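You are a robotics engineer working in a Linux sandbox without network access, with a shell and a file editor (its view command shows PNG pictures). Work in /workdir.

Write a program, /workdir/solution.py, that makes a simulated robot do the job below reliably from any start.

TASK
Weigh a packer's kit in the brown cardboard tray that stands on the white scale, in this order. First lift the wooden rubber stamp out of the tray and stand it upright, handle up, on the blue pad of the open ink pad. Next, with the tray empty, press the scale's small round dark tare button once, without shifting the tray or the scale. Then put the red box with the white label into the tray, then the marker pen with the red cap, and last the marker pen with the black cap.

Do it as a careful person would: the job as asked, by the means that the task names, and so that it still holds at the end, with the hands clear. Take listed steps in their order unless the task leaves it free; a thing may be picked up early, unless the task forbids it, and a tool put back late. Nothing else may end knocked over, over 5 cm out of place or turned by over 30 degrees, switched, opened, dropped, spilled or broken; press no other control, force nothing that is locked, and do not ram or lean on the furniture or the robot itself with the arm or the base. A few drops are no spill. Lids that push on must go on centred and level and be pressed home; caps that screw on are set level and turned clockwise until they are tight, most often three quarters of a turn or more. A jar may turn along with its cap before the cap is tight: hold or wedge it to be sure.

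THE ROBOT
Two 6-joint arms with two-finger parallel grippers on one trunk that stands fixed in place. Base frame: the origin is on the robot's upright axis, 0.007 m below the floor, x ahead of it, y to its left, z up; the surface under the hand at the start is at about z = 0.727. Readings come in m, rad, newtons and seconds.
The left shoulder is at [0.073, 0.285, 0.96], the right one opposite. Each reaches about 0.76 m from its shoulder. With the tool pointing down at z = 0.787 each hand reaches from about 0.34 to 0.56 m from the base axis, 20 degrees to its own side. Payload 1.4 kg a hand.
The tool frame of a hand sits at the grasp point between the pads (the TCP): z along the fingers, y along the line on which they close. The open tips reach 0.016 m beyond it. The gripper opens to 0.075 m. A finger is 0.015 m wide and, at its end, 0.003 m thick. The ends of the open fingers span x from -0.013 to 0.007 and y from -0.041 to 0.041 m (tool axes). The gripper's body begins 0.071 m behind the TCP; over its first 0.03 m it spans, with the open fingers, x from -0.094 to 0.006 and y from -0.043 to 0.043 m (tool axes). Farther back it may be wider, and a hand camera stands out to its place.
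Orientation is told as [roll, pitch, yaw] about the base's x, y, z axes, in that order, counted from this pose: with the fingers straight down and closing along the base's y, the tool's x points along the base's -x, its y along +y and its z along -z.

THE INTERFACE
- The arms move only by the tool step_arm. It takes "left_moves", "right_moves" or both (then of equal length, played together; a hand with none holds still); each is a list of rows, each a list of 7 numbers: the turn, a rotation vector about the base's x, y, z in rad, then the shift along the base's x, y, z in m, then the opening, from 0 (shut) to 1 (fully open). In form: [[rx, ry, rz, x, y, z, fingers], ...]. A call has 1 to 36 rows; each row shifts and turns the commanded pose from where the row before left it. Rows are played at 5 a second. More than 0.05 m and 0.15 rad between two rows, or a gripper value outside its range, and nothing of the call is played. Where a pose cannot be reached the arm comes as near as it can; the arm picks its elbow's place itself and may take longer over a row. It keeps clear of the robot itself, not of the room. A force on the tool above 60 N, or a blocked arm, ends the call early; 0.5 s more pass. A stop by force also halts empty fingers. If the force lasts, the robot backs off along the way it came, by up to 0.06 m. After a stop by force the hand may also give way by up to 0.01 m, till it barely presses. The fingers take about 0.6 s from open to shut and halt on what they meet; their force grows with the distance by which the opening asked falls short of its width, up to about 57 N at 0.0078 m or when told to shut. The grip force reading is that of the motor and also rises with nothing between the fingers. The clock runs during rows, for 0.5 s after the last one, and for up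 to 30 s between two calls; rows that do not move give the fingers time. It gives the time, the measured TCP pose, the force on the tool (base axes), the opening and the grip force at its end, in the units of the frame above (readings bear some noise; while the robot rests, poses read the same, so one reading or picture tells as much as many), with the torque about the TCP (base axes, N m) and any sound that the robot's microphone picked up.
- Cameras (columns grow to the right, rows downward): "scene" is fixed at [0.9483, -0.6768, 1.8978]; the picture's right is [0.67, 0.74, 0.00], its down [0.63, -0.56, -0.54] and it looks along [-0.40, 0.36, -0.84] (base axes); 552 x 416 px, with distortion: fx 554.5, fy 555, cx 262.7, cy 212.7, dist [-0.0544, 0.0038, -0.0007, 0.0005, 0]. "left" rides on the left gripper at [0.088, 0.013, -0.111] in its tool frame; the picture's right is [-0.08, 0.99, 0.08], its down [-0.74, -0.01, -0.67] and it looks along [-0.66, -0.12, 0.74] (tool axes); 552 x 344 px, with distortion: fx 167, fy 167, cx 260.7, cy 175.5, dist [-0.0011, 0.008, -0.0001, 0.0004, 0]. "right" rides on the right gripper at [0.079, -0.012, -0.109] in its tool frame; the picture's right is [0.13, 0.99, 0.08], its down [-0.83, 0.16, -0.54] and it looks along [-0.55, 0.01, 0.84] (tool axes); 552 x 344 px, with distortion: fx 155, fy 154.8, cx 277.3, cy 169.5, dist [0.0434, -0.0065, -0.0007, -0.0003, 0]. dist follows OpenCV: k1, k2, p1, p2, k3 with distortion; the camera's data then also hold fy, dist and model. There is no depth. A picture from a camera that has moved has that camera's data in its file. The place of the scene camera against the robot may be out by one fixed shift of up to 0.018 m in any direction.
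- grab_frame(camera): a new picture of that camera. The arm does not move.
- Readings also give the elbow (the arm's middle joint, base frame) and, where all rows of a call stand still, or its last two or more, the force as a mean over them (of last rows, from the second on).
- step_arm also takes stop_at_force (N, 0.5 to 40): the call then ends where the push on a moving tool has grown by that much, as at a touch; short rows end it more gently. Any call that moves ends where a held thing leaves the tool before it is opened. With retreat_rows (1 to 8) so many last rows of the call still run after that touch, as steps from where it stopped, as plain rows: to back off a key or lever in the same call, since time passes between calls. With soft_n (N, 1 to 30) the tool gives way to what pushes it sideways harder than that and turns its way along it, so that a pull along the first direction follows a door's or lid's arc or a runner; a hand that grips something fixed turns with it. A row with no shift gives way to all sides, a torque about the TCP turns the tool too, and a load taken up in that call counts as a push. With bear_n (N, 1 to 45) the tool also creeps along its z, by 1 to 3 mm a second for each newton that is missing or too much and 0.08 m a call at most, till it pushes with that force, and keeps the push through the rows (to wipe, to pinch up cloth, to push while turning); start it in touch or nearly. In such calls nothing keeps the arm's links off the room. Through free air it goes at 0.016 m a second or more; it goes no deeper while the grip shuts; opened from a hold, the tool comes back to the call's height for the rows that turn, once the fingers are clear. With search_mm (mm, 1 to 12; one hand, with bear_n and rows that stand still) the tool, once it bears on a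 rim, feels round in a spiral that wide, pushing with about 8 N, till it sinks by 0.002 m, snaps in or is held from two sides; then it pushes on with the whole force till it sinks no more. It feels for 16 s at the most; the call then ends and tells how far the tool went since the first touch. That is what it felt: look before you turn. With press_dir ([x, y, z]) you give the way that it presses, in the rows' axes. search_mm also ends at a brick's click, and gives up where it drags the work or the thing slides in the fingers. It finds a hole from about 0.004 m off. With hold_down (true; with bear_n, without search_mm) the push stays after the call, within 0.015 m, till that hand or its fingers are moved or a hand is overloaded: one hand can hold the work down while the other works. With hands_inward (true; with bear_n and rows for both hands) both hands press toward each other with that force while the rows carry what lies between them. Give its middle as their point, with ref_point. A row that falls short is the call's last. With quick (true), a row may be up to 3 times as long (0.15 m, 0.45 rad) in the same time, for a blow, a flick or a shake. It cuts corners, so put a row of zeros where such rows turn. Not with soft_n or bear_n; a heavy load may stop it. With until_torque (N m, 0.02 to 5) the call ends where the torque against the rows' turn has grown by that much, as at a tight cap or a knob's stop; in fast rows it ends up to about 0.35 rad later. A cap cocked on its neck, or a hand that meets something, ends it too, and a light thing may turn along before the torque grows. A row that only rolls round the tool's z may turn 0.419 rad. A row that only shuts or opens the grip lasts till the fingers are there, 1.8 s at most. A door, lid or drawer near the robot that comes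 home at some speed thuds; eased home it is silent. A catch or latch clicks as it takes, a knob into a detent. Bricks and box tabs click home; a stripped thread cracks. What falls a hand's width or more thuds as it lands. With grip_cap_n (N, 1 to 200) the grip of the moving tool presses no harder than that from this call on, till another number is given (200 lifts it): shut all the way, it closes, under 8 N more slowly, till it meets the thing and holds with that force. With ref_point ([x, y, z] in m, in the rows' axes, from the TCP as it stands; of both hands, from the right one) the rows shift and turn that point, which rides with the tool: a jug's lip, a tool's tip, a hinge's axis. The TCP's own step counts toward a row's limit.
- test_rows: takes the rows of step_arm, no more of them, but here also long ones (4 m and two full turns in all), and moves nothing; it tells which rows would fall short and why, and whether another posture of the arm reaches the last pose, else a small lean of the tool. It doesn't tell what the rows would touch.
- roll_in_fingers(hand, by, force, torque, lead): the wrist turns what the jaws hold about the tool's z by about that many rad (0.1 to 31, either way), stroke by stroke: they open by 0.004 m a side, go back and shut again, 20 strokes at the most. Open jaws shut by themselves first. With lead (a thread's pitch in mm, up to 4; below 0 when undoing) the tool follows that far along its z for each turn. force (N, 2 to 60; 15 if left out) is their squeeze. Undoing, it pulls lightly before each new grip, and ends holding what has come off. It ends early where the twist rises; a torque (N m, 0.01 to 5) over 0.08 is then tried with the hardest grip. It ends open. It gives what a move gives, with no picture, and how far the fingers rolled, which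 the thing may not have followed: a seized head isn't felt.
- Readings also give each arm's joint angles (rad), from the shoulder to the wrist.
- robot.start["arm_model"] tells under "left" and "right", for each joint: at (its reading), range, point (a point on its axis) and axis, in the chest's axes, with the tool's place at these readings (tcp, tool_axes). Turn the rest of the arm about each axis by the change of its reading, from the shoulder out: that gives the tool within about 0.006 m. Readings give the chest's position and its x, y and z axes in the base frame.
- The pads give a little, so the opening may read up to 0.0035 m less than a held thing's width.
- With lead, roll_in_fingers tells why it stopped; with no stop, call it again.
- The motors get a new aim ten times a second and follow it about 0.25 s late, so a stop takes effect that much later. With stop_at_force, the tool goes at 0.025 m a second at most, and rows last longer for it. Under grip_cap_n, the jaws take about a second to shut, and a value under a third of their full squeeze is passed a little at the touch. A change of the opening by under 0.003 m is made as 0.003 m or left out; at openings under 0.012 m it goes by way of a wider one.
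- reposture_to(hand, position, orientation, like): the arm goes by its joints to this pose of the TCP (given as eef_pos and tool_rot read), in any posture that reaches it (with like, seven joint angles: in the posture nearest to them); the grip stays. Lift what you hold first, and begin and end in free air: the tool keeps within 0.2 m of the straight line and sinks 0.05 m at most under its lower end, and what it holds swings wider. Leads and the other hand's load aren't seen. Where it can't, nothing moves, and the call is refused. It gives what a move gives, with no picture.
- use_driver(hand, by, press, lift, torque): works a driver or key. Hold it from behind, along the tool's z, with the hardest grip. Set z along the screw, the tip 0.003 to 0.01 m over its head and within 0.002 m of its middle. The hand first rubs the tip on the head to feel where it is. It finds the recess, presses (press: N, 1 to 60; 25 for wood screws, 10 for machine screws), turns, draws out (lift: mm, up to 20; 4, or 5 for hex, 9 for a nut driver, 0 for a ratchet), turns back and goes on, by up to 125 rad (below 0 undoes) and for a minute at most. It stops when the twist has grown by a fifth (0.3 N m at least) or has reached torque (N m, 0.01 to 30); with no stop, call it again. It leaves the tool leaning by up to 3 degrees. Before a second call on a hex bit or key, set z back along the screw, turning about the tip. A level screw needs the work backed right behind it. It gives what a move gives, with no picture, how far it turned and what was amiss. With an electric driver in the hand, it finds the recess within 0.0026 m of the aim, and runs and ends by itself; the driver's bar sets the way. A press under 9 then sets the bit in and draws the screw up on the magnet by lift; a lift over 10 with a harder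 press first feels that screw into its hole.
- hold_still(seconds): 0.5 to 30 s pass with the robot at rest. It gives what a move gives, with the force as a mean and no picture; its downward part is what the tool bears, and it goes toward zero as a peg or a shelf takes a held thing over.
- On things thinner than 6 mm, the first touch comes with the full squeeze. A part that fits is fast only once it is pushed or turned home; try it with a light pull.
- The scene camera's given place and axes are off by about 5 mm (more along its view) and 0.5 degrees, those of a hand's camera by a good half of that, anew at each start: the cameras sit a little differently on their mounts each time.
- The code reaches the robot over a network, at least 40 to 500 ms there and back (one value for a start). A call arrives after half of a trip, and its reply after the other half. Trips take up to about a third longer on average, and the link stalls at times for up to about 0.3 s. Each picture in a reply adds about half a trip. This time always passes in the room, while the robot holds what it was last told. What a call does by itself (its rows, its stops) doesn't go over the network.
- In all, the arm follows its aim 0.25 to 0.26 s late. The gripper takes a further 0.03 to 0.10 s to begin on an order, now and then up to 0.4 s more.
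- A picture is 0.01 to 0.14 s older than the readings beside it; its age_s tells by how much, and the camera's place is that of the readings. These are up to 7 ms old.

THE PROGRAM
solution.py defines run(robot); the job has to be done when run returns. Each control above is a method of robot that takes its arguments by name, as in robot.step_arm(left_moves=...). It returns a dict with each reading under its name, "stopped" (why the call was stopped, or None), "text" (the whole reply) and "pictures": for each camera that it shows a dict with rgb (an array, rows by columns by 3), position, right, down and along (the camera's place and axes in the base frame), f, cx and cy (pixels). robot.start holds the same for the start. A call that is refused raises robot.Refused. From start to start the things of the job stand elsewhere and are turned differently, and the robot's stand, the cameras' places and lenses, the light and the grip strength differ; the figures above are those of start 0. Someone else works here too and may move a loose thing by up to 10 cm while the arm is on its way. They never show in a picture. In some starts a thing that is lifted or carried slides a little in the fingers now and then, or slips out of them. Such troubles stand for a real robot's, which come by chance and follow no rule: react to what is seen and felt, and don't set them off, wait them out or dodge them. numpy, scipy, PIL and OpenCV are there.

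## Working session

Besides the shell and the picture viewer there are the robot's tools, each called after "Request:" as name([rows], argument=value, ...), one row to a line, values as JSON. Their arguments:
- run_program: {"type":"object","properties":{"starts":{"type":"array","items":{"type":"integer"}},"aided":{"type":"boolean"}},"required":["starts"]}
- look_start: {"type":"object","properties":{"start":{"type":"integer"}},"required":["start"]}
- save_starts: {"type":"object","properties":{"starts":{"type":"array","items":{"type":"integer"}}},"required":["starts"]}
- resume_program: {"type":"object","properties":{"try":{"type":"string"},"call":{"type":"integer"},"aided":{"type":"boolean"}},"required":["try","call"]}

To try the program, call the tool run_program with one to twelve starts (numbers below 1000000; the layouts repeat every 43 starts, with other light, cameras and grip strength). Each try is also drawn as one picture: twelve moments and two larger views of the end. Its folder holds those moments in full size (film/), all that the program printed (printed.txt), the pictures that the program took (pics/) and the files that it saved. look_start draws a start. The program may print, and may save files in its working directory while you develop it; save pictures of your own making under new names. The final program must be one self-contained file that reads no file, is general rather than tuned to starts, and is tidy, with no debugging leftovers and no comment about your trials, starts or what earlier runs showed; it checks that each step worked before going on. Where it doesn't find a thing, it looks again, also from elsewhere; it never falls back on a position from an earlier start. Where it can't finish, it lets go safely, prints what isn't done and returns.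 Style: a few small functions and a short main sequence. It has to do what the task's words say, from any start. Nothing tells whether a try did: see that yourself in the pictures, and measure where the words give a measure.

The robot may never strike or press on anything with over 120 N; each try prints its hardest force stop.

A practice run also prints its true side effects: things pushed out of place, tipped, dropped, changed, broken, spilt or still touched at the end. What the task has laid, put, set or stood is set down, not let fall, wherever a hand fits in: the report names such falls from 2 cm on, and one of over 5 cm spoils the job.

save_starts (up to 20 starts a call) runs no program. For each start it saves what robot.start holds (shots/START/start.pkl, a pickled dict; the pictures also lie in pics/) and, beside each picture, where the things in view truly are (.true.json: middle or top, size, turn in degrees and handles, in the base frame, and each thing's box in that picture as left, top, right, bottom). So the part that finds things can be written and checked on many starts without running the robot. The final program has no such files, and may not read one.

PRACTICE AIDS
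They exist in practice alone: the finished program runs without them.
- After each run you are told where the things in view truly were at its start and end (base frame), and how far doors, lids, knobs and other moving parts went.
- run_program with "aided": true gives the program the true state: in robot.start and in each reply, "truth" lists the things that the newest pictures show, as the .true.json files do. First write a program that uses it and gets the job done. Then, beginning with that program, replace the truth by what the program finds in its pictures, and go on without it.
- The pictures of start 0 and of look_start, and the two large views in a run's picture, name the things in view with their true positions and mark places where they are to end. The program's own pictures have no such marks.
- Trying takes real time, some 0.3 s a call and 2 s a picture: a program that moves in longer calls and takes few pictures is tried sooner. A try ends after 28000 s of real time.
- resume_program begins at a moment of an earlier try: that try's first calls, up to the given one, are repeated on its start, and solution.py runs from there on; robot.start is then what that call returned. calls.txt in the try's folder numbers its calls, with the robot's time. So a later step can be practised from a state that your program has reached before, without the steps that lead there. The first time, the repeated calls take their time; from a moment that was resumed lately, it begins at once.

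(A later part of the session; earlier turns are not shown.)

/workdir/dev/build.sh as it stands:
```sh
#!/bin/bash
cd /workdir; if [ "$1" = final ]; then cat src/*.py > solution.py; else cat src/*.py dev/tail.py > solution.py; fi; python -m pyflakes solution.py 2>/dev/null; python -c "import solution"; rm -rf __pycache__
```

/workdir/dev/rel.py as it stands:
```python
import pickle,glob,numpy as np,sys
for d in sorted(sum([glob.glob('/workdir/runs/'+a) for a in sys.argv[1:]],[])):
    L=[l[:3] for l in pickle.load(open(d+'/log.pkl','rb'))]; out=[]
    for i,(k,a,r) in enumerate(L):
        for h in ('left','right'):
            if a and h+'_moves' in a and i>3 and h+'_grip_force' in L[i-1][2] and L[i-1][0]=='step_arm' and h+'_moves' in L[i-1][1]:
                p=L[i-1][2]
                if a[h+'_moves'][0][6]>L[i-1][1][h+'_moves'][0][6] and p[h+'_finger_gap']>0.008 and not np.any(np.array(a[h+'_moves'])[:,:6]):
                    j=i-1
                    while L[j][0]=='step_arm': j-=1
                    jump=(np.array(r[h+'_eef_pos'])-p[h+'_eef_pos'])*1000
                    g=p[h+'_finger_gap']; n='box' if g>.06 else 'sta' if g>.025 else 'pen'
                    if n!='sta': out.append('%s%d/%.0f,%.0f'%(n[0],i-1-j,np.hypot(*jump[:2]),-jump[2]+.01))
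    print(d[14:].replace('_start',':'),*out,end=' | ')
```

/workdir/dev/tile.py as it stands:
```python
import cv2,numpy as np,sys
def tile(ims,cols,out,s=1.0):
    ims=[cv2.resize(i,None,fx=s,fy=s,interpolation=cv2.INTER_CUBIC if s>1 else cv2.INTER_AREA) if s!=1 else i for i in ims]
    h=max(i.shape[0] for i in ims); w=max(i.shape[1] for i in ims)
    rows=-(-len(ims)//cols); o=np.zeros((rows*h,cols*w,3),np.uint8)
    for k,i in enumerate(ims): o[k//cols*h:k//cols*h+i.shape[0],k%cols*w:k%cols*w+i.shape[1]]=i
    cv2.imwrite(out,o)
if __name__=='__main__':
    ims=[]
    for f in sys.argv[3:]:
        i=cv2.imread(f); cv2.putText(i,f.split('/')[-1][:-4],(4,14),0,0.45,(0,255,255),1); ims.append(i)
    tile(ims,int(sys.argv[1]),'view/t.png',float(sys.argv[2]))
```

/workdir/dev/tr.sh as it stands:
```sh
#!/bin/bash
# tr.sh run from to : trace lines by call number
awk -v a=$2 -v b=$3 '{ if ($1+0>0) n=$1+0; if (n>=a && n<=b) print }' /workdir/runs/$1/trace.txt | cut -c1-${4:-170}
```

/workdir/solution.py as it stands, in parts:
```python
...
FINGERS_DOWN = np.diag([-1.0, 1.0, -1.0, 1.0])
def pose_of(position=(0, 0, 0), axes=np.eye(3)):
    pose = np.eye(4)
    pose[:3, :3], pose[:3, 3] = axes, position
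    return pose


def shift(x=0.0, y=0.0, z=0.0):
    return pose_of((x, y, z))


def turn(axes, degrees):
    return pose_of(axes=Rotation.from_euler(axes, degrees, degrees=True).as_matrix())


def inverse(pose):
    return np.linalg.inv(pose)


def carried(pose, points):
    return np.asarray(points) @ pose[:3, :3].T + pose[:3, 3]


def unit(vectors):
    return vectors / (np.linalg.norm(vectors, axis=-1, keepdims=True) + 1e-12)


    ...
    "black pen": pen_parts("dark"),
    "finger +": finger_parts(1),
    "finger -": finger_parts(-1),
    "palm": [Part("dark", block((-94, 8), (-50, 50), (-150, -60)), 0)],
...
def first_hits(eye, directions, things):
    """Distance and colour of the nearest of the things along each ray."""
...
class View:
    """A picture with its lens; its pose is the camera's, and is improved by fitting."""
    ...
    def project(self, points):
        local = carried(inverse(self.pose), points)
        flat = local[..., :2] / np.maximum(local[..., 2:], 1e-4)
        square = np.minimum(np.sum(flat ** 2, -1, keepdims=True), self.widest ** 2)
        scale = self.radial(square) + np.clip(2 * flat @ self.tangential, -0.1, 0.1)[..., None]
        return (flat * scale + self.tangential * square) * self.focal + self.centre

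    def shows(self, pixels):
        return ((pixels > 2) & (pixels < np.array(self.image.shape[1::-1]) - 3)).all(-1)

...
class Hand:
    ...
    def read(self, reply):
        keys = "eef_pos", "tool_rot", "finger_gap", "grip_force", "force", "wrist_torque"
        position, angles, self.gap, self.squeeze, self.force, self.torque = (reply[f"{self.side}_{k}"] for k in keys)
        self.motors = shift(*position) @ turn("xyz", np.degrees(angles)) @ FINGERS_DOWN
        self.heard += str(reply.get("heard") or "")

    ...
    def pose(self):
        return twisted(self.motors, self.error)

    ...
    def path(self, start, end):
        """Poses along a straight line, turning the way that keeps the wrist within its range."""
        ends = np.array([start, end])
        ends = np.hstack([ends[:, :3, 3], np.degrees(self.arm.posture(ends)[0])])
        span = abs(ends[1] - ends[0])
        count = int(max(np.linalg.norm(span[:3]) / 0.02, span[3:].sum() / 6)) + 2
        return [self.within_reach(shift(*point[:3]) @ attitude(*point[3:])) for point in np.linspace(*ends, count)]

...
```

```bash
cd /workdir && export OMP_NUM_THREADS=1 OPENBLAS_NUM_THREADS=1; ls runs | tail -15; ls runs/048_start119; python dev/rel.py '048*'; echo; dev/tr.sh 048_start119 150 400 200 | tail -60
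```

```text
047_start31
047_start89
047_start98
048_start102
048_start105
048_start107
048_start114
048_start118
048_start119
048_start120
048_start121
048_start122
048_start141
048_start144
048_start98
calls.txt
film
film.png
log.pkl
pics
printed.txt
solution.py
trace.txt
048:102 b2/0,0 p5/1,-1 p3/1,-0 | 048:105 b2/0,2 p2/1,-1 p4/1,-0 | 048:107 b2/1,-0 p5/0,-0 p4/5,9 | 048:114 b2/1,0 p2/1,2 p4/0,0 | 048:118 b2/1,-0 p2/0,0 p2/0,0 | 048:119 b2/1,-0 p2/0,0 p3/2,2 | 048:120 b2/0,0 p5/1,-0 p7/1,-1 | 048:121 b2/1,-0 p6/2,2 p5/2,-2 | 048:122 b2/0,1 p5/1,-0 p7/0,-0 | 048:141 b2/0,1 p2/1,2 p11/1,0 | 048:144 b3/2,2 p2/1,-1 p2/2,3 | 048:98 b2/0,0 p2/1,0 p6/1,-0 | 
150 look left tray True 4/5 tra0.71 sca0.82 box0.92 red0.70 bla0.87 (447 24 748|-126 0 0) err[-1.2 -1.7 -0.6 -21.6 -14.6 5.7] (-20 -0 33|-180 -45 168)
153 look left tray True 0/5 tra0.80 sca0.83 box0.85 red0.49 bla0.75 (447 25 748|-126 0 0) err[-1.3 -1.8 -0.6 -21.3 -12.3 6.0] (-19 -0 31|-179 -45 168)
159 look left tray True 0/1 tra0.81 sca0.90 box0.61 bla0.86 (447 27 748|-126 0 0) err[-1.5 -2.3 -1.9 -22.8 -12.0 5.9] (-22 -0 30|-179 -40 168)
162   crept [0.6 -0.3 0.0 1.0 1.0 1.0] F [2.0, -2.0, 2.5]
164   fingers 0.023 0.0 F [-2.0, 3.0, 1.9] t 320.6
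169 look left black pen True 10/15 0/2 tra0.79 ink0.15 sca0.84 sta0.74 box0.87 red0.68 bla0.66 (492 -1 760|56 -0 -0) err[-1.0 -1.7 -1.8 -24.2 -17.3 6.2]
172 look None stamp True 2/5 1/4 tra0.86 ink0.84 sca0.95 sta0.52 box0.90 red0.24 (606 147 769|41 0 -0) None
173 look None box True 0/1 tra0.86 ink0.87 sca0.94 sta0.66 box0.90 red0.24 (433 37 772|-35 0 -0) None
174 look None red pen False 4/5 7/10 tra0.87 ink0.86 sca0.96 sta0.67 box0.90 red0.40 (475 9 760|57 1 -0) None
175 look None black pen False 3/15 2/10 tra0.86 ink0.86 sca0.94 sta0.66 box0.90 red0.25 bla0.25 (492 -1 760|56 -0 -0) None
Done.
calls 175 robot time 346.8 cpu 116
```

```bash
cd /workdir && dev/tr.sh 048_start119 100 165 200; cat runs/048_start119/printed.txt | tail
```

```text
104   fingers 0.016 18.8 F [1.3, 0.2, 3.8] t 205.5
107 look right tray True 4/5 tra0.72 ink0.40 bla0.90 sca0.94 box0.86 red0.91 (445 23 748|-127 0 0) err[-0.5 0.8 -2.6 -16.0 -11.2 0.3] (7 0 5|-180 -20 -179)
109 look right tray True 0/5 tra0.68 ink0.41 bla0.87 sca0.88 box0.86 red0.91 (445 23 748|-127 0 0) err[-0.3 1.0 -2.5 -15.6 -11.2 -0.2] (7 0 5|-180 -20 -179)
112 look right tray True 4/5 tra0.70 ink0.19 bla0.92 sca0.91 box0.87 red0.83 (445 23 748|-127 0 0) err[-0.3 0.8 -2.6 -16.1 -11.6 0.3] (7 0 5|-180 -20 -178)
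115 look right tray True 4/5 tra0.52 ink0.11 bla0.90 sca0.63 box0.82 red0.78 (445 23 748|-127 0 0) err[-0.4 1.1 -2.5 -15.9 -11.6 0.6] (7 0 5|-180 -20 -178)
117   crept [0.1 0.1 -0.0 0.7 0.3 1.1] F [1.1, -0.2, 2.4]
119   fingers 0.023 0.0 F [0.9, -0.9, 1.7] t 240.1
123 look right red pen True 0/1 tra0.69 ink0.45 bla0.87 sca0.90 sta0.27 box0.88 red0.95 (476 1 765|54 1 -0) err[-0.4 0.9 -2.4 -17.0 -10.0 -0.3]
123 PLAN black pen ('left', '(-46 -2 10|169 43 164)', array([-25.,  41., -10., -28.]))
126   fingers 0.075 0.1 F [-1.3, -0.7, -1.2] t 256.2
128 look left black pen True 0/1 tra0.97 bla0.93 sca0.37 (637 -32 739|-55 -0 -0) err[-2.5 -3.5 -1.5 -18.4 -12.8 7.5]
131 look left black pen True 0/1 tra0.88 ink0.22 bla0.81 sca0.64 (639 -27 739|-54 -0 -0) err[-0.9 -3.3 -1.1 -18.7 -8.1 11.1]
138   crept [0.2 0.1 -0.1 -0.1 -0.2 1.3] F [2.2, -0.6, -0.7]
142   fingers 0.016 17.5 F [-2.1, 1.4, 1.0] t 281.9
147 look left tray True 0/1 tra0.81 ink0.11 sca0.80 box0.87 red0.77 bla0.84 (447 23 748|-127 0 0) err[-1.4 -1.6 -0.5 -20.0 -13.5 6.1] (-20 -0 33|-180 -45 168)
150 look left tray True 4/5 tra0.71 sca0.82 box0.92 red0.70 bla0.87 (447 24 748|-126 0 0) err[-1.2 -1.7 -0.6 -21.6 -14.6 5.7] (-20 -0 33|-180 -45 168)
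153 look left tray True 0/5 tra0.80 sca0.83 box0.85 red0.49 bla0.75 (447 25 748|-126 0 0) err[-1.3 -1.8 -0.6 -21.3 -12.3 6.0] (-19 -0 31|-179 -45 168)
159 look left tray True 0/1 tra0.81 sca0.90 box0.61 bla0.86 (447 27 748|-126 0 0) err[-1.5 -2.3 -1.9 -22.8 -12.0 5.9] (-22 -0 30|-179 -40 168)
162   crept [0.6 -0.3 0.0 1.0 1.0 1.0] F [2.0, -2.0, 2.5]
164   fingers 0.023 0.0 F [-2.0, 3.0, 1.9] t 320.6
Done.
calls 175 robot time 346.8 cpu 116
```

View /workdir/runs/048_start119/film.png

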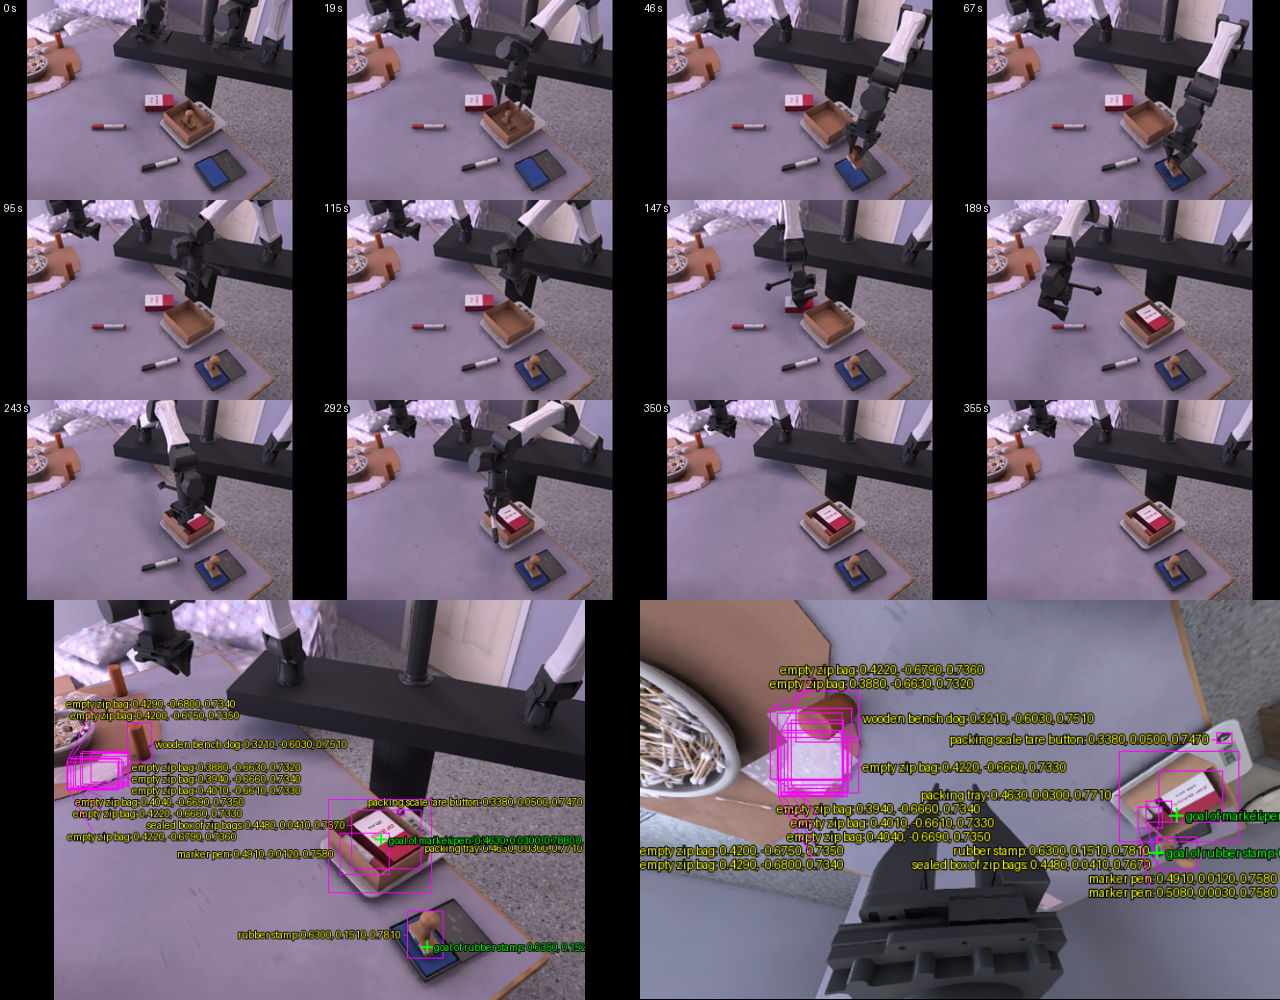

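```bash
cd /workdir && export OMP_NUM_THREADS=1 OPENBLAS_NUM_THREADS=1; dev/build.sh final; wc -l solution.py; tail -5 solution.py; grep -nE "open\(|pickle|truth|debug|TODO|start [0-9]|import os|import time" solution.py; python - <<'E'
import ast,re,collections
src=open('solution.py').read(); t=ast.parse(src)
words=collections.Counter(re.findall(r'[A-Za-z_]\w*',src))
names=set()
for n in ast.walk(t):
    if isinstance(n,(ast.FunctionDef,ast.ClassDef)): names.add(n.name)
    if isinstance(n,ast.Name) and isinstance(n.ctx,ast.Store): names.add(n.id)
    if isinstance(n,ast.Attribute) and isinstance(n.ctx,ast.Store): names.add(n.attr)
    if isinstance(n,ast.alias): names.add(n.asname or n.name)
print('once only:',[n for n in names if words[n]<2])
for f in ast.walk(t):
    if isinstance(f,ast.FunctionDef):
        loads={n.id for n in ast.walk(f) if isinstance(n,ast.Name) and isinstance(n.ctx,ast.Load)}
        st={n.id for n in ast.walk(f) if isinstance(n,ast.Name) and isinstance(n.ctx,ast.Store)}|{a.arg for a in f.args.args}
        u=[x for x in st-loads if x not in('_','self')]
        if u: print(f.name,'unused',u)
print('longest',sorted([(f.end_lineno-f.lineno+1,f.name) for f in ast.walk(t) if isinstance(f,ast.FunctionDef)])[-6:])
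E
grep -n "print(" solution.py; cp solution.py /tmp/final_1.py
```

```text
1305 solution.py
        with suppress(Trouble, robot.Refused):
            free_hand(bench)
    with suppress(Trouble, robot.Refused):
        park(bench, *bench.hands)
    print("Not done: " + "; ".join(steps) if steps else "Done.")
once only: ['run']
longest [(21, 'posture'), (22, 'match'), (25, 'fit'), (27, 'put'), (28, 'edge_misses'), (28, 'search')]
1043:        print(f"The {name} was let go inside the tray and shows nowhere else, so it lies hidden there.")
1221:            print(f"Setting down: {trouble}.")
1233:        print(f"Another go is needed: {trouble}.")
1300:        print(f"Giving up: {trouble}")
1305:    print("Not done: " + "; ".join(steps) if steps else "Done.")
```

Request:
run_program(starts=[1000,1001,1002,1003,1004,1005,1006,1007,1008,1009,1010,1011])

```text
start 1000: the program ran to its end; ended at 452 s after 200 calls; force stops 0; side effects: none; picture: runs/049_start1000/film.png
truly, at the start (base frame, m): rubber stamp middle [0.411, -0.169, 0.785], turned 80.0 degrees; ink pad top [0.302, 0.173, 0.738], turned -105.0 degrees; packing scale tare button middle [0.291, -0.203, 0.743], slid to -0.0 (shut 0.0, open 0.002); sealed box of zip bags middle [0.246, -0.346, 0.741], turned 86.0 degrees; packing tray middle [0.411, -0.169, 0.767], turned 80.0 degrees; marker pen middle [0.521, -0.423, 0.733], turned 149.0 degrees; marker pen middle [0.515, 0.031, 0.733], turned -2.0 degrees; packing scale middle [0.386, -0.164, 0.733], turned -100.0 degrees; ink pad middle [0.337, 0.164, 0.732], turned -105.0 degrees
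truly, at the end (base frame, m): rubber stamp middle [0.302, 0.178, 0.777], turned 74.0 degrees; ink pad top [0.302, 0.173, 0.738], turned -105.0 degrees; packing scale tare button middle [0.291, -0.203, 0.743], slid to -0.0 (shut 0.0, open 0.002); sealed box of zip bags middle [0.388, -0.165, 0.763], turned 168.0 degrees; packing tray middle [0.405, -0.169, 0.767], turned 79.0 degrees; marker pen middle [0.456, -0.178, 0.754], turned -101.0 degrees; marker pen middle [0.438, -0.173, 0.756], turned 79.0 degrees; ink pad middle [0.337, 0.164, 0.732], turned -105.0 degrees; packing scale middle [0.386, -0.164, 0.733], turned -100.0 degrees; wooden bench dog middle [0.552, -0.651, 0.747], turned 85.0 degrees
truly, parts that move: packing scale tare button slides from 0 (shut) to 2 (open) mm: -0 at the start, -0 to 1.4 on the way, -0 at the end
Another go is needed: the box has moved.
Done.

start 1001: the program ran to its end; ended at 381 s after 176 calls; force stops 0; side effects: none; picture: runs/049_start1001/film.png
truly, at the start (base frame, m): rubber stamp middle [0.539, -0.07, 0.787], turned 74.0 degrees; ink pad top [0.431, 0.156, 0.74], turned -80.0 degrees; packing scale tare button middle [0.416, -0.091, 0.745], slid to -0.0 (shut 0.0, open 0.002); sealed box of zip bags middle [0.394, -0.347, 0.744], turned 167.0 degrees; packing tray middle [0.539, -0.07, 0.769], turned 74.0 degrees; marker pen middle [0.621, -0.259, 0.735], turned -176.0 degrees; marker pen middle [0.662, 0.055, 0.735], turned -21.0 degrees; packing scale middle [0.514, -0.063, 0.735], turned -106.0 degrees; ink pad middle [0.467, 0.163, 0.734], turned -80.0 degrees
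truly, at the end (base frame, m): rubber stamp middle [0.433, 0.16, 0.779], turned 99.0 degrees; ink pad top [0.431, 0.156, 0.74], turned -80.0 degrees; packing scale tare button middle [0.416, -0.091, 0.745], slid to -0.0 (shut 0.0, open 0.002); sealed box of zip bags middle [0.524, -0.065, 0.766], turned 164.0 degrees; packing tray middle [0.539, -0.07, 0.769], turned 74.0 degrees; marker pen middle [0.571, -0.079, 0.757], turned -106.0 degrees; marker pen middle [0.589, -0.087, 0.758], turned -107.0 degrees; ink pad middle [0.467, 0.163, 0.734], turned -80.0 degrees; wooden bench dog middle [0.611, -0.633, 0.749], turned 86.0 degrees
truly, parts that move: packing scale tare button slides from 0 (shut) to 2 (open) mm: -0 at the start, -0 to 0.9 on the way, -0 at the end
Done.

start 1002: the program ran to its end; ended at 439 s after 215 calls; force stops 0; side effects: none; picture: runs/049_start1002/film.png
truly, at the start (base frame, m): rubber stamp middle [0.449, -0.129, 0.775], turned 87.0 degrees; ink pad top [0.383, 0.052, 0.728], turned -26.0 degrees; packing scale tare button middle [0.334, -0.177, 0.734], slid to -0.0 (shut 0.0, open 0.002); sealed box of zip bags middle [0.339, -0.324, 0.732], turned -69.0 degrees; packing tray middle [0.449, -0.129, 0.757], turned 87.0 degrees; marker pen middle [0.658, -0.205, 0.724], turned 166.0 degrees; marker pen middle [0.692, 0.147, 0.724], turned -107.0 degrees; ink pad middle [0.399, 0.085, 0.722], turned -26.0 degrees; packing scale middle [0.423, -0.127, 0.723], turned -93.0 degrees
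truly, at the end (base frame, m): rubber stamp middle [0.385, 0.053, 0.768], turned 154.0 degrees; ink pad top [0.383, 0.052, 0.729], turned -26.0 degrees; packing scale tare button middle [0.334, -0.177, 0.734], slid to -0.0 (shut 0.0, open 0.002); sealed box of zip bags middle [0.429, -0.128, 0.754], turned -4.0 degrees; packing tray middle [0.448, -0.129, 0.757], turned 87.0 degrees; marker pen middle [0.478, -0.132, 0.744], turned -94.0 degrees; marker pen middle [0.501, -0.135, 0.746], turned -94.0 degrees; wooden bench dog middle [0.629, -0.584, 0.737], turned 88.0 degrees; packing scale middle [0.423, -0.127, 0.723], turned -93.0 degrees
truly, parts that move: packing scale tare button slides from 0 (shut) to 2 (open) mm: -0 at the start, -0 to 1.2 on the way, -0 at the end
Another go is needed: the red pen has moved.
Done.

start 1003: the program ran to its end; ended at 378 s after 188 calls; force stops 0; side effects: none; picture: runs/049_start1003/film.png
truly, at the start (base frame, m): rubber stamp middle [0.396, 0.469, 0.778], turned 126.0 degrees; ink pad top [0.174, 0.497, 0.731], turned 134.0 degrees; packing scale tare button middle [0.338, 0.359, 0.736], slid to -0.0 (shut 0.0, open 0.002); sealed box of zip bags middle [0.51, 0.287, 0.735], turned -125.0 degrees; packing tray middle [0.396, 0.469, 0.76], turned 126.0 degrees; marker pen middle [0.591, 0.431, 0.726], turned -18.0 degrees; marker pen middle [0.463, 0.781, 0.726], turned -62.0 degrees; ink pad middle [0.148, 0.472, 0.725], turned 134.0 degrees; packing scale middle [0.375, 0.454, 0.726], turned -54.0 degrees; batch card middle [0.37, 0.785, 0.717], its own corners [[0.297, 0.801, 0.717], [0.39, 0.714, 0.717], [0.442, 0.77, 0.717], [0.349, 0.856, 0.717]], 100% lying open
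truly, at the end (base frame, m): rubber stamp middle [0.175, 0.497, 0.77], turned 132.0 degrees; ink pad top [0.174, 0.497, 0.731], turned 134.0 degrees; packing scale tare button middle [0.338, 0.359, 0.736], slid to -0.0 (shut 0.0, open 0.002); sealed box of zip bags middle [0.384, 0.46, 0.757], turned -144.0 degrees; packing tray middle [0.397, 0.47, 0.76], turned 126.0 degrees; marker pen middle [0.437, 0.497, 0.748], turned -51.0 degrees; marker pen middle [0.423, 0.484, 0.747], turned -52.0 degrees; packing scale middle [0.375, 0.454, 0.726], turned -54.0 degrees; ink pad middle [0.148, 0.472, 0.725], turned 134.0 degrees; batch card middle [0.37, 0.785, 0.717], its own corners [[0.297, 0.801, 0.717], [0.39, 0.714, 0.717], [0.442, 0.77, 0.717], [0.349, 0.856, 0.717]], 100% lying open
truly, parts that move: packing scale tare button slides from 0 (shut) to 2 (open) mm: -0 at the start, -0 to 1.4 on the way, -0 at the end
The black pen was let go inside the tray and shows nowhere else, so it lies hidden there.
Done.

start 1004: the program ran to its end; ended at 524 s after 231 calls; force stops 0; side effects: none; picture: runs/049_start1004/film.png
truly, at the start (base frame, m): rubber stamp middle [0.477, 0.029, 0.788], turned 49.0 degrees; ink pad top [0.53, 0.242, 0.741], turned -10.0 degrees; packing scale tare button middle [0.356, 0.06, 0.746], slid to -0.0 (shut 0.0, open 0.002); sealed box of zip bags middle [0.239, -0.147, 0.745], turned 109.0 degrees; packing tray middle [0.477, 0.029, 0.77], turned 49.0 degrees; marker pen middle [0.554, -0.253, 0.736], turned 65.0 degrees; marker pen middle [0.694, 0.005, 0.736], turned 145.0 degrees; packing scale middle [0.457, 0.046, 0.736], turned -131.0 degrees; wooden bench dog middle [0.271, -0.492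, 0.75], turned 49.0 degrees; ink pad middle [0.536, 0.278, 0.735], turned -10.0 degrees
truly, at the end (base frame, m): rubber stamp middle [0.533, 0.241, 0.78], turned -11.0 degrees; ink pad top [0.53, 0.242, 0.741], turned -10.0 degrees; packing scale tare button middle [0.356, 0.06, 0.746], slid to -0.0 (shut 0.0, open 0.002); sealed box of zip bags middle [0.467, 0.041, 0.767], turned -40.0 degrees; packing tray middle [0.479, 0.031, 0.77], turned 50.0 degrees; marker pen middle [0.514, -0.001, 0.757], turned 52.0 degrees; marker pen middle [0.502, 0.015, 0.757], turned -129.0 degrees; wooden bench dog middle [0.271, -0.492, 0.75], turned 49.0 degrees; empty zip bag middle [0.335, -0.555, 0.731]; empty zip bag middle [0.341, -0.558, 0.733]; empty zip bag middle [0.348, -0.553, 0.732]; empty zip bag middle [0.351, -0.562, 0.735]; cotton swab middle [0.318, -0.647, 0.772], turned 179.0 degrees; empty zip bag middle [0.369, -0.56, 0.732]; empty zip bag middle [0.367, -0.568, 0.734]; cotton swab middle [0.312, -0.657, 0.779], turned -150.0 degrees
truly, parts that move: packing scale tare button slides from 0 (shut) to 2 (open) mm: -0 at the start, -0 to 1 on the way, -0 at the end
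Another go is needed: the red pen has moved.
Another go is needed: no hand could take the black pen where it lay.
Done.

start 1005: the program ran to its end; ended at 348 s after 162 calls; force stops 0; side effects: none; picture: runs/049_start1005/film.png
truly, at the start (base frame, m): rubber stamp middle [0.395, -0.065, 0.776], turned 95.0 degrees; ink pad top [0.358, 0.127, 0.729], turned -7.0 degrees; packing scale tare button middle [0.288, -0.13, 0.734], slid to -0.0 (shut 0.0, open 0.002); sealed box of zip bags middle [0.25, -0.275, 0.732], turned -124.0 degrees; packing tray middle [0.395, -0.065, 0.758], turned 95.0 degrees; marker pen middle [0.57, -0.222, 0.724], turned -11.0 degrees; marker pen middle [0.556, 0.061, 0.724], turned -49.0 degrees; packing scale middle [0.369, -0.068, 0.724], turned -85.0 degrees; ink pad middle [0.363, 0.163, 0.723], turned -7.0 degrees
truly, at the end (base frame, m): rubber stamp middle [0.359, 0.124, 0.768], turned 172.0 degrees; ink pad top [0.358, 0.127, 0.729], turned -7.0 degrees; packing scale tare button middle [0.288, -0.13, 0.734], slid to -0.0 (shut 0.0, open 0.002); sealed box of zip bags middle [0.409, -0.062, 0.754], turned -175.0 degrees; packing tray middle [0.396, -0.066, 0.758], turned 95.0 degrees; marker pen middle [0.367, -0.069, 0.745], turned 96.0 degrees; marker pen middle [0.348, -0.073, 0.745], turned -84.0 degrees; wooden bench dog middle [0.578, -0.598, 0.738], turned 89.0 degrees; ink pad middle [0.363, 0.163, 0.723], turned -7.0 degrees; packing scale middle [0.369, -0.068, 0.724], turned -85.0 degrees
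truly, parts that move: packing scale tare button slides from 0 (shut) to 2 (open) mm: -0 at the start, -0 to 1 on the way, -0 at the end
Done.

start 1006: the program ran to its end; ended at 338 s after 169 calls; force stops 0; side effects: none; picture: runs/049_start1006/film.png
truly, at the start (base frame, m): rubber stamp middle [0.401, -0.105, 0.772], turned 102.0 degrees; ink pad top [0.364, 0.161, 0.725], turned -103.0 degrees; packing scale tare button middle [0.303, -0.183, 0.73], slid to -0.0 (shut 0.0, open 0.002); sealed box of zip bags middle [0.378, -0.286, 0.729], turned -85.0 degrees; packing tray middle [0.401, -0.105, 0.754], turned 102.0 degrees; marker pen middle [0.599, -0.392, 0.72], turned 90.0 degrees; marker pen middle [0.576, -0.087, 0.72], turned -64.0 degrees; ink pad middle [0.399, 0.152, 0.719], turned -103.0 degrees; packing scale middle [0.376, -0.111, 0.72], turned -78.0 degrees
truly, at the end (base frame, m): rubber stamp middle [0.366, 0.16, 0.764], turned 77.0 degrees; ink pad top [0.364, 0.161, 0.725], turned -103.0 degrees; packing scale tare button middle [0.303, -0.183, 0.73], slid to -0.0 (shut 0.0, open 0.002); sealed box of zip bags middle [0.387, -0.109, 0.751], turned 12.0 degrees; packing tray middle [0.402, -0.105, 0.754], turned 102.0 degrees; marker pen middle [0.437, -0.099, 0.741], turned 103.0 degrees; marker pen middle [0.453, -0.097, 0.743], turned -78.0 degrees; wooden bench dog middle [0.546, -0.612, 0.734], turned 86.0 degrees; ink pad middle [0.399, 0.152, 0.719], turned -103.0 degrees; packing scale middle [0.376, -0.111, 0.72], turned -78.0 degrees
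truly, parts that move: packing scale tare button slides from 0 (shut) to 2 (open) mm: -0 at the start, -0 to 0.9 on the way, -0 at the end
Done.

start 1007: the program ran to its end; ended at 481 s after 204 calls; force stops 0; side effects: none; picture: runs/049_start1007/film.png
truly, at the start (base frame, m): rubber stamp middle [0.394, -0.108, 0.78], turned 90.0 degrees; ink pad top [0.364, 0.131, 0.733], turned -46.0 degrees; packing scale tare button middle [0.282, -0.162, 0.738], slid to -0.0 (shut 0.0, open 0.002); sealed box of zip bags middle [0.302, -0.331, 0.736], turned -91.0 degrees; packing tray middle [0.394, -0.108, 0.762], turned 90.0 degrees; marker pen middle [0.635, -0.332, 0.728], turned -41.0 degrees; marker pen middle [0.591, 0.013, 0.728], turned -38.0 degrees; ink pad middle [0.39, 0.156, 0.727], turned -46.0 degrees; packing scale middle [0.368, -0.108, 0.728], turned -90.0 degrees
truly, at the end (base frame, m): rubber stamp middle [0.364, 0.132, 0.772], turned 134.0 degrees; ink pad top [0.364, 0.131, 0.733], turned -46.0 degrees; packing scale tare button middle [0.282, -0.162, 0.738], slid to -0.0 (shut 0.0, open 0.002); sealed box of zip bags middle [0.38, -0.108, 0.758], turned 0.0 degrees; packing tray middle [0.397, -0.108, 0.762], turned 90.0 degrees; marker pen middle [0.431, -0.107, 0.749], turned 91.0 degrees; marker pen middle [0.45, -0.112, 0.751], turned -91.0 degrees; ink pad middle [0.39, 0.156, 0.727], turned -46.0 degrees; wooden bench dog middle [0.616, -0.573, 0.742], turned 94.0 degrees; packing scale middle [0.368, -0.108, 0.728], turned -90.0 degrees
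truly, parts that move: packing scale tare button slides from 0 (shut) to 2 (open) mm: -0 at the start, -0 to 1.8 on the way, -0 at the end
Another go is needed: the red pen has moved.
Done.

start 1008: the program ran to its end; ended at 409 s after 213 calls; force stops 0; side effects: none; picture: runs/049_start1008/film.png
truly, at the start (base frame, m): rubber stamp middle [0.451, 0.035, 0.787], turned 83.0 degrees; ink pad top [0.475, 0.256, 0.74], turned 96.0 degrees; packing scale tare button middle [0.333, -0.007, 0.745], slid to -0.0 (shut 0.0, open 0.002); sealed box of zip bags middle [0.357, -0.164, 0.743], turned -139.0 degrees; packing tray middle [0.451, 0.035, 0.769], turned 83.0 degrees; marker pen middle [0.656, -0.267, 0.735], turned 145.0 degrees; marker pen middle [0.679, 0.101, 0.735], turned -159.0 degrees; packing scale middle [0.425, 0.038, 0.735], turned -97.0 degrees; ink pad middle [0.439, 0.253, 0.734], turned 96.0 degrees
truly, at the end (base frame, m): rubber stamp middle [0.476, 0.256, 0.779], turned 96.0 degrees; ink pad top [0.475, 0.256, 0.74], turned 96.0 degrees; packing scale tare button middle [0.333, -0.007, 0.745], slid to -0.0 (shut 0.0, open 0.002); sealed box of zip bags middle [0.434, 0.038, 0.765], turned -6.0 degrees; packing tray middle [0.45, 0.035, 0.769], turned 83.0 degrees; marker pen middle [0.477, 0.033, 0.756], turned -96.0 degrees; marker pen middle [0.5, 0.032, 0.756], turned 85.0 degrees; ink pad middle [0.439, 0.253, 0.734], turned 96.0 degrees; wooden bench dog middle [0.565, -0.648, 0.749], turned 83.0 degrees
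truly, parts that move: packing scale tare button slides from 0 (shut) to 2 (open) mm: -0 at the start, -0 to 1.1 on the way, -0 at the end
Done.

start 1009: the program ran to its end; ended at 391 s after 173 calls; force stops 0; side effects: none; picture: runs/049_start1009/film.png
truly, at the start (base frame, m): rubber stamp middle [0.403, 0.018, 0.783], turned 80.0 degrees; ink pad top [0.392, 0.225, 0.736], turned 104.0 degrees; packing scale tare button middle [0.283, -0.016, 0.741], slid to -0.0 (shut 0.0, open 0.002); sealed box of zip bags middle [0.345, -0.268, 0.74], turned -113.0 degrees; packing tray middle [0.403, 0.018, 0.765], turned 80.0 degrees; marker pen middle [0.572, -0.295, 0.731], turned -147.0 degrees; marker pen middle [0.507, 0.202, 0.731], turned 113.0 degrees; packing scale middle [0.377, 0.023, 0.731], turned -100.0 degrees; ink pad middle [0.357, 0.217, 0.73], turned 104.0 degrees
truly, at the end (base frame, m): rubber stamp middle [0.393, 0.226, 0.775], turned 104.0 degrees; ink pad top [0.392, 0.225, 0.736], turned 104.0 degrees; packing scale tare button middle [0.283, -0.016, 0.741], slid to -0.0 (shut 0.0, open 0.002); sealed box of zip bags middle [0.385, 0.021, 0.762], turned -10.0 degrees; packing tray middle [0.403, 0.019, 0.765], turned 80.0 degrees; marker pen middle [0.45, 0.009, 0.753], turned -97.0 degrees; marker pen middle [0.428, 0.014, 0.754], turned 79.0 degrees; ink pad middle [0.358, 0.217, 0.73], turned 104.0 degrees; wooden bench dog middle [0.557, -0.619, 0.745], turned 87.0 degrees
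truly, parts that move: packing scale tare button slides from 0 (shut) to 2 (open) mm: -0 at the start, -0 to 0.9 on the way, -0 at the end
Done.

start 1010: the program ran to its end; ended at 362 s after 167 calls; force stops 0; side effects: marker pen was let fall 2 cm into its place; picture: runs/049_start1010/film.png
truly, at the start (base frame, m): rubber stamp middle [0.441, -0.091, 0.776], turned 81.0 degrees; ink pad top [0.417, 0.105, 0.729], turned -102.0 degrees; packing scale tare button middle [0.322, -0.128, 0.734], slid to -0.0 (shut 0.0, open 0.002); sealed box of zip bags middle [0.294, -0.283, 0.732], turned 84.0 degrees; packing tray middle [0.441, -0.091, 0.758], turned 81.0 degrees; marker pen middle [0.541, -0.39, 0.724], turned 161.0 degrees; marker pen middle [0.577, 0.123, 0.724], turned 111.0 degrees; ink pad middle [0.452, 0.098, 0.723], turned -102.0 degrees; packing scale middle [0.416, -0.087, 0.724], turned -99.0 degrees
truly, at the end (base frame, m): rubber stamp middle [0.416, 0.109, 0.768], turned 78.0 degrees; ink pad top [0.417, 0.105, 0.729], turned -102.0 degrees; packing scale tare button middle [0.322, -0.128, 0.734], slid to -0.0 (shut 0.0, open 0.002); sealed box of zip bags middle [0.422, -0.088, 0.754], turned 173.0 degrees; packing tray middle [0.441, -0.091, 0.758], turned 81.0 degrees; marker pen middle [0.467, -0.098, 0.744], turned -98.0 degrees; marker pen middle [0.488, -0.095, 0.745], turned 82.0 degrees; wooden bench dog middle [0.61, -0.56, 0.738], turned 88.0 degrees
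truly, parts that move: packing scale tare button slides from 0 (shut) to 2 (open) mm: -0 at the start, -0 to 2 on the way, -0 at the end
Done.

start 1011: the program ran to its end; ended at 356 s after 186 calls; force stops 0; side effects: none; picture: runs/049_start1011/film.png
truly, at the start (base frame, m): rubber stamp middle [0.507, -0.024, 0.777], turned 84.0 degrees; ink pad top [0.355, 0.16, 0.73], turned -83.0 degrees; packing scale tare button middle [0.389, -0.066, 0.735], slid to -0.0 (shut 0.0, open 0.002); sealed box of zip bags middle [0.404, -0.183, 0.733], turned 174.0 degrees; packing tray middle [0.507, -0.024, 0.759], turned 84.0 degrees; marker pen middle [0.659, -0.161, 0.725], turned -154.0 degrees; marker pen middle [0.69, 0.109, 0.725], turned 96.0 degrees; ink pad middle [0.39, 0.164, 0.724], turned -83.0 degrees; packing scale middle [0.481, -0.021, 0.725], turned -96.0 degrees
truly, at the end (base frame, m): rubber stamp middle [0.357, 0.164, 0.769], turned 95.0 degrees; ink pad top [0.355, 0.16, 0.73], turned -83.0 degrees; packing scale tare button middle [0.389, -0.066, 0.735], slid to -0.0 (shut 0.0, open 0.002); sealed box of zip bags middle [0.49, -0.022, 0.755], turned 174.0 degrees; packing tray middle [0.507, -0.024, 0.759], turned 84.0 degrees; marker pen middle [0.536, -0.027, 0.746], turned -95.0 degrees; marker pen middle [0.555, -0.033, 0.746], turned 85.0 degrees; ink pad middle [0.39, 0.164, 0.724], turned -83.0 degrees; wooden bench dog middle [0.62, -0.574, 0.739], turned 93.0 degrees
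truly, parts that move: packing scale tare button slides from 0 (shut) to 2 (open) mm: -0 at the start, -0 to 0.8 on the way, -0 at the end
Done.
```

```bash
cd /workdir && cat dev/disp.py; ls runs/049_start1011 runs/049_start1011/pics | head -100; cat runs/049_start1011/pics/$(ls runs/049_start1011/pics | grep json | tail -1); grep -n -i "click" runs/049_start1011/calls.txt | head; sed -n 40,60p runs/049_start1011/calls.txt | cut -c1-200
```

```text
"""disp.py rundirs: crop the scale's display from the last hand picture that shows it best"""
import sys; A=sys.argv[1:]; sys.argv=['',0,1]
exec(open('/workdir/dev/lb.py').read().split('def one')[0])
from tile import tile
ims=[]
for f in A:
    start,o=pickle.load(open('/workdir/looks/%s.pkl'%f,'rb')); best=None
    for st in o[-16:]:
        if not st['side']: continue
        b,h=make(start,st); h.error=st['after']; v=b.view(h)[0]; S=st['things_after']['scale']
        x,y=np.meshgrid(np.linspace(.06,-.08,280),np.linspace(.08,.14,120)); P=carried(S,np.dstack([x,y,0*x]))
        Q=P[::10,::10].reshape(-1,3); free=(np.isinf(first_hits(v.eye,unit(Q-v.eye),{'tray':st['things_after']['tray'],**h.parts()})[0])&v.shows(v.project(Q))).mean()
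        im=cv2.remap(list(st['reply']['pictures'].values())[0]['rgb'][...,::-1].copy(),v.project(P).astype('f'),None,cv2.INTER_CUBIC); cv2.putText(im,'%s %d'%(f,st['n']),(2,14),0,.5,(0,0,255),1)
        if best is None or free>best[0]-.1: best=free,im
    ims.append(best[1])
tile(ims,4,'/workdir/view/t.png')
runs/049_start1011:
calls.txt
film
film.png
pics
printed.txt
solution.py

runs/049_start1011/pics:
000_left.json
000_left.png
000_right.json
000_right.png
000_scene.json
000_scene.png
001_scene.json
001_scene.png
002_left.json
002_left.png
003_right.json
003_right.png
007_right.json
007_right.png
011_right.json
011_right.png
023_right.json
023_right.png
027_right.json
027_right.png
030_right.json
030_right.png
033_right.json
033_right.png
046_right.json
046_right.png
052_right.json
052_right.png
060_right.json
060_right.png
081_right.json
081_right.png
085_right.json
085_right.png
103_right.json
103_right.png
106_right.json
106_right.png
115_right.json
115_right.png
119_right.json
119_right.png
131_right.json
131_right.png
134_right.json
134_right.png
137_right.json
137_right.png
149_right.json
149_right.png
152_right.json
152_right.png
155_right.json
155_right.png
158_right.json
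158_right.png
168_right.json
168_right.png
172_left.json
172_left.png
175_left.json
175_left.png
187_left.json
187_left.png
190_left.json
190_left.png
193_left.json
193_left.png
197_left.json
197_left.png
205_left.json
205_left.png
212_right.json
212_right.png
216_scene.json
216_scene.png
217_scene.json
217_scene.png
218_scene.json
218_scene.png
219_scene.json
219_scene.png
{"position": [0.8046, 0.3499, 1.5569], "right": [-0.6601, 0.7512, 0.0], "down": [0.6129, 0.5385, -0.5783], "along": [-0.4344, -0.3817, -0.8158], "f": 441.5, "cx": 280.5, "cy": 218.0, "fy": 442.2, "dist": [-0.0706, 0.0313, 0.0008, -0.0003, 0], "model": "radial", "age_s": 0.026}40 84.7 s step_arm
41 84.8 s grab_frame
42 91.4 s step_arm
43 92.5 s hold_still
44 94.1 s step_arm
45 95.5 s step_arm
46 96.5 s step_arm
47 96.6 s grab_frame
48 98.3 s step_arm
49 99.3 s step_arm
50 100.3 s step_arm
51 101.4 s step_arm
52 102.3 s step_arm
53 103.4 s step_arm
54 104.4 s step_arm
55 105.4 s step_arm
56 106.4 s step_arm
57 107.4 s step_arm
58 108.4 s step_arm
59 109.4 s step_arm
60 111.4 s step_arm
```

View /workdir/runs/049_start1011/film.png

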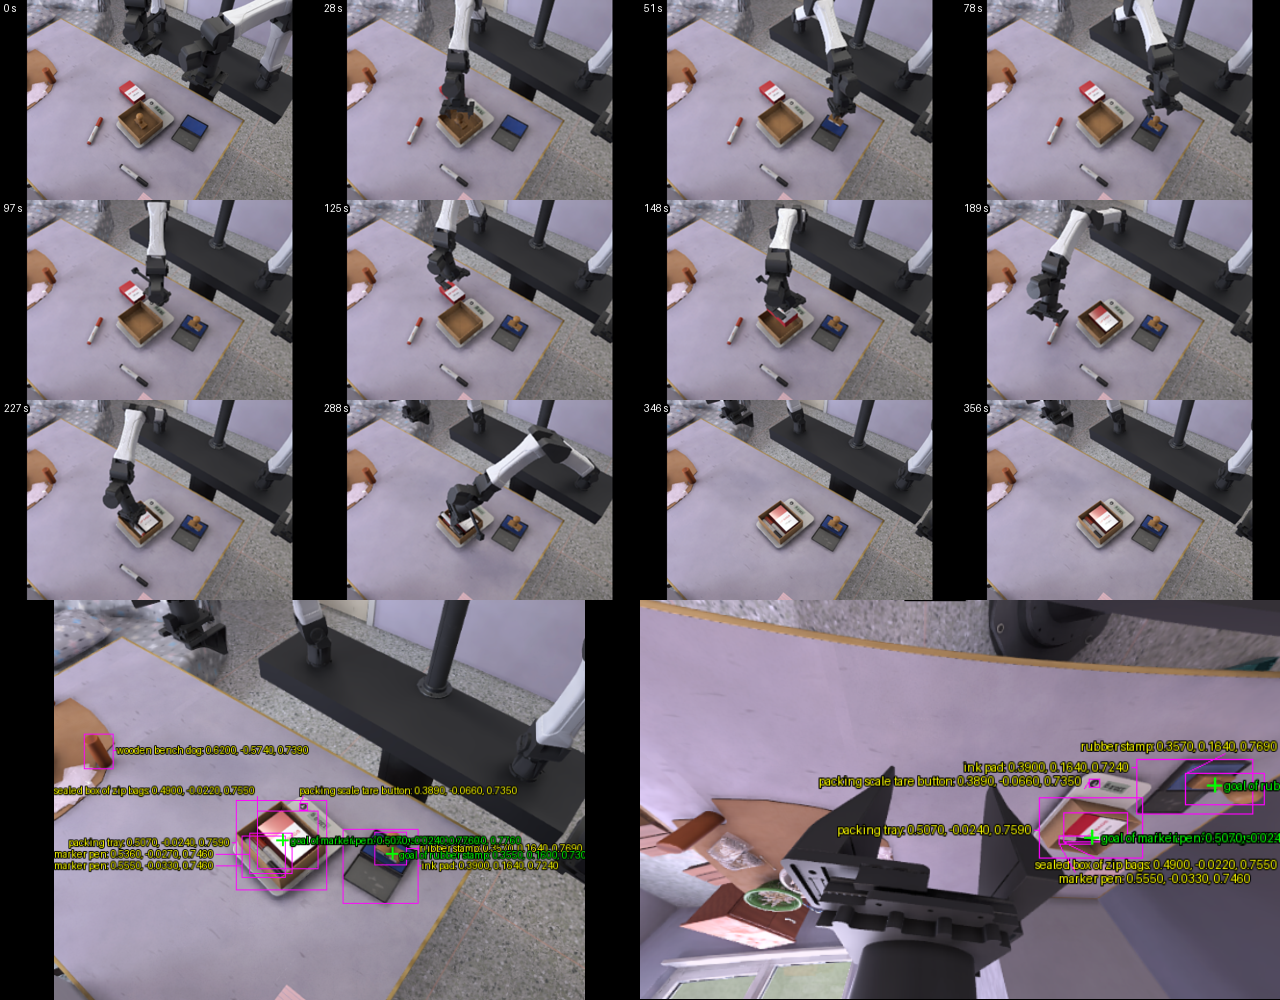

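```bash
cd /workdir && export OMP_NUM_THREADS=1 OPENBLAS_NUM_THREADS=1; cat > dev/disp2.py <<'E'
"""disp2.py run : start:x,y,z,turn ... ; crops of the display from a run's saved pictures"""
import sys,glob,json,os; sys.dont_write_bytecode=True; sys.path[:0]=['/workdir','/workdir/dev']
from solution import *
from tile import tile
ims=[]
for a in sys.argv[2:]:
    s,v=a.split(':'); x,y,z,t=map(float,v.split(',')); T=shift(x,y,z-0.025)@turn('z',t)
    c=[]
    fs=sorted(glob.glob('/workdir/runs/%s_start%s/pics/*.json'%(sys.argv[1],s)))
    last=int(os.path.basename(fs[-1])[:3])
    for f in fs:
        n=int(os.path.basename(f)[:3])
        if n<0.36*last: continue
        p=json.load(open(f)); im=cv2.imread(f[:-4]+'png'); p['rgb']=im; V=View(p)
        gx,gy=np.meshgrid(np.linspace(.075,-.055,208),np.linspace(.075,.15,120)); P=carried(T,np.dstack([gx,gy,0*gx]))
        Q=P[35:90:8,50:160:8].reshape(-1,3); oth={'tray':T}
        if 'scene' not in f:
            side='left' if 'left' in f else 'right'
            v0=json.load(open(os.path.dirname(f)+'/000_%s.json'%side)); v0['rgb']=im
            R=FINGERS_DOWN[:3,:3].T@View(v0).pose[:3,:3]; H=V.pose@inverse(pose_of((.084,.012 if side=='left' else -.012,-.11),R))
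            oth.update({'finger +':H@shift(y=.01),'finger -':H@shift(y=-.01),'palm':H})
        free=(np.isinf(first_hits(V.eye,unit(Q-V.eye),oth)[0])&V.shows(V.project(Q))).mean()
        px=V.project(P); J=np.array([px[60,114]-px[60,94],px[70,104]-px[50,104]]); res=np.linalg.svd(J)[1][1]
        o=cv2.remap(im,px.astype('f'),None,cv2.INTER_CUBIC); o=cv2.normalize(o,None,0,255,cv2.NORM_MINMAX); cv2.putText(o,'%s %d/%d'%(s,n,last),(2,12),0,.42,(0,0,255),1)
        c.append((free**3*res,n,o))
    c=sorted(sorted(c,key=lambda k:-k[0])[:3],key=lambda k:k[1]); ims+=[k[2] for k in c]
tile(ims,6,'/workdir/view/t.png')
E
python dev/disp2.py 049 1000:.411,-.169,.767,80 1001:.539,-.07,.769,74 1002:.449,-.129,.757,87 1003:.396,.469,.76,126 1004:.477,.029,.77,49 1005:.395,-.065,.758,95 1006:.401,-.105,.754,102 1007:.394,-.108,.762,90 1008:.451,.035,.769,83 1009:.403,.018,.765,80 1010:.441,-.091,.758,81 1011:.507,-.024,.759,84
```

```text
(no output)
```

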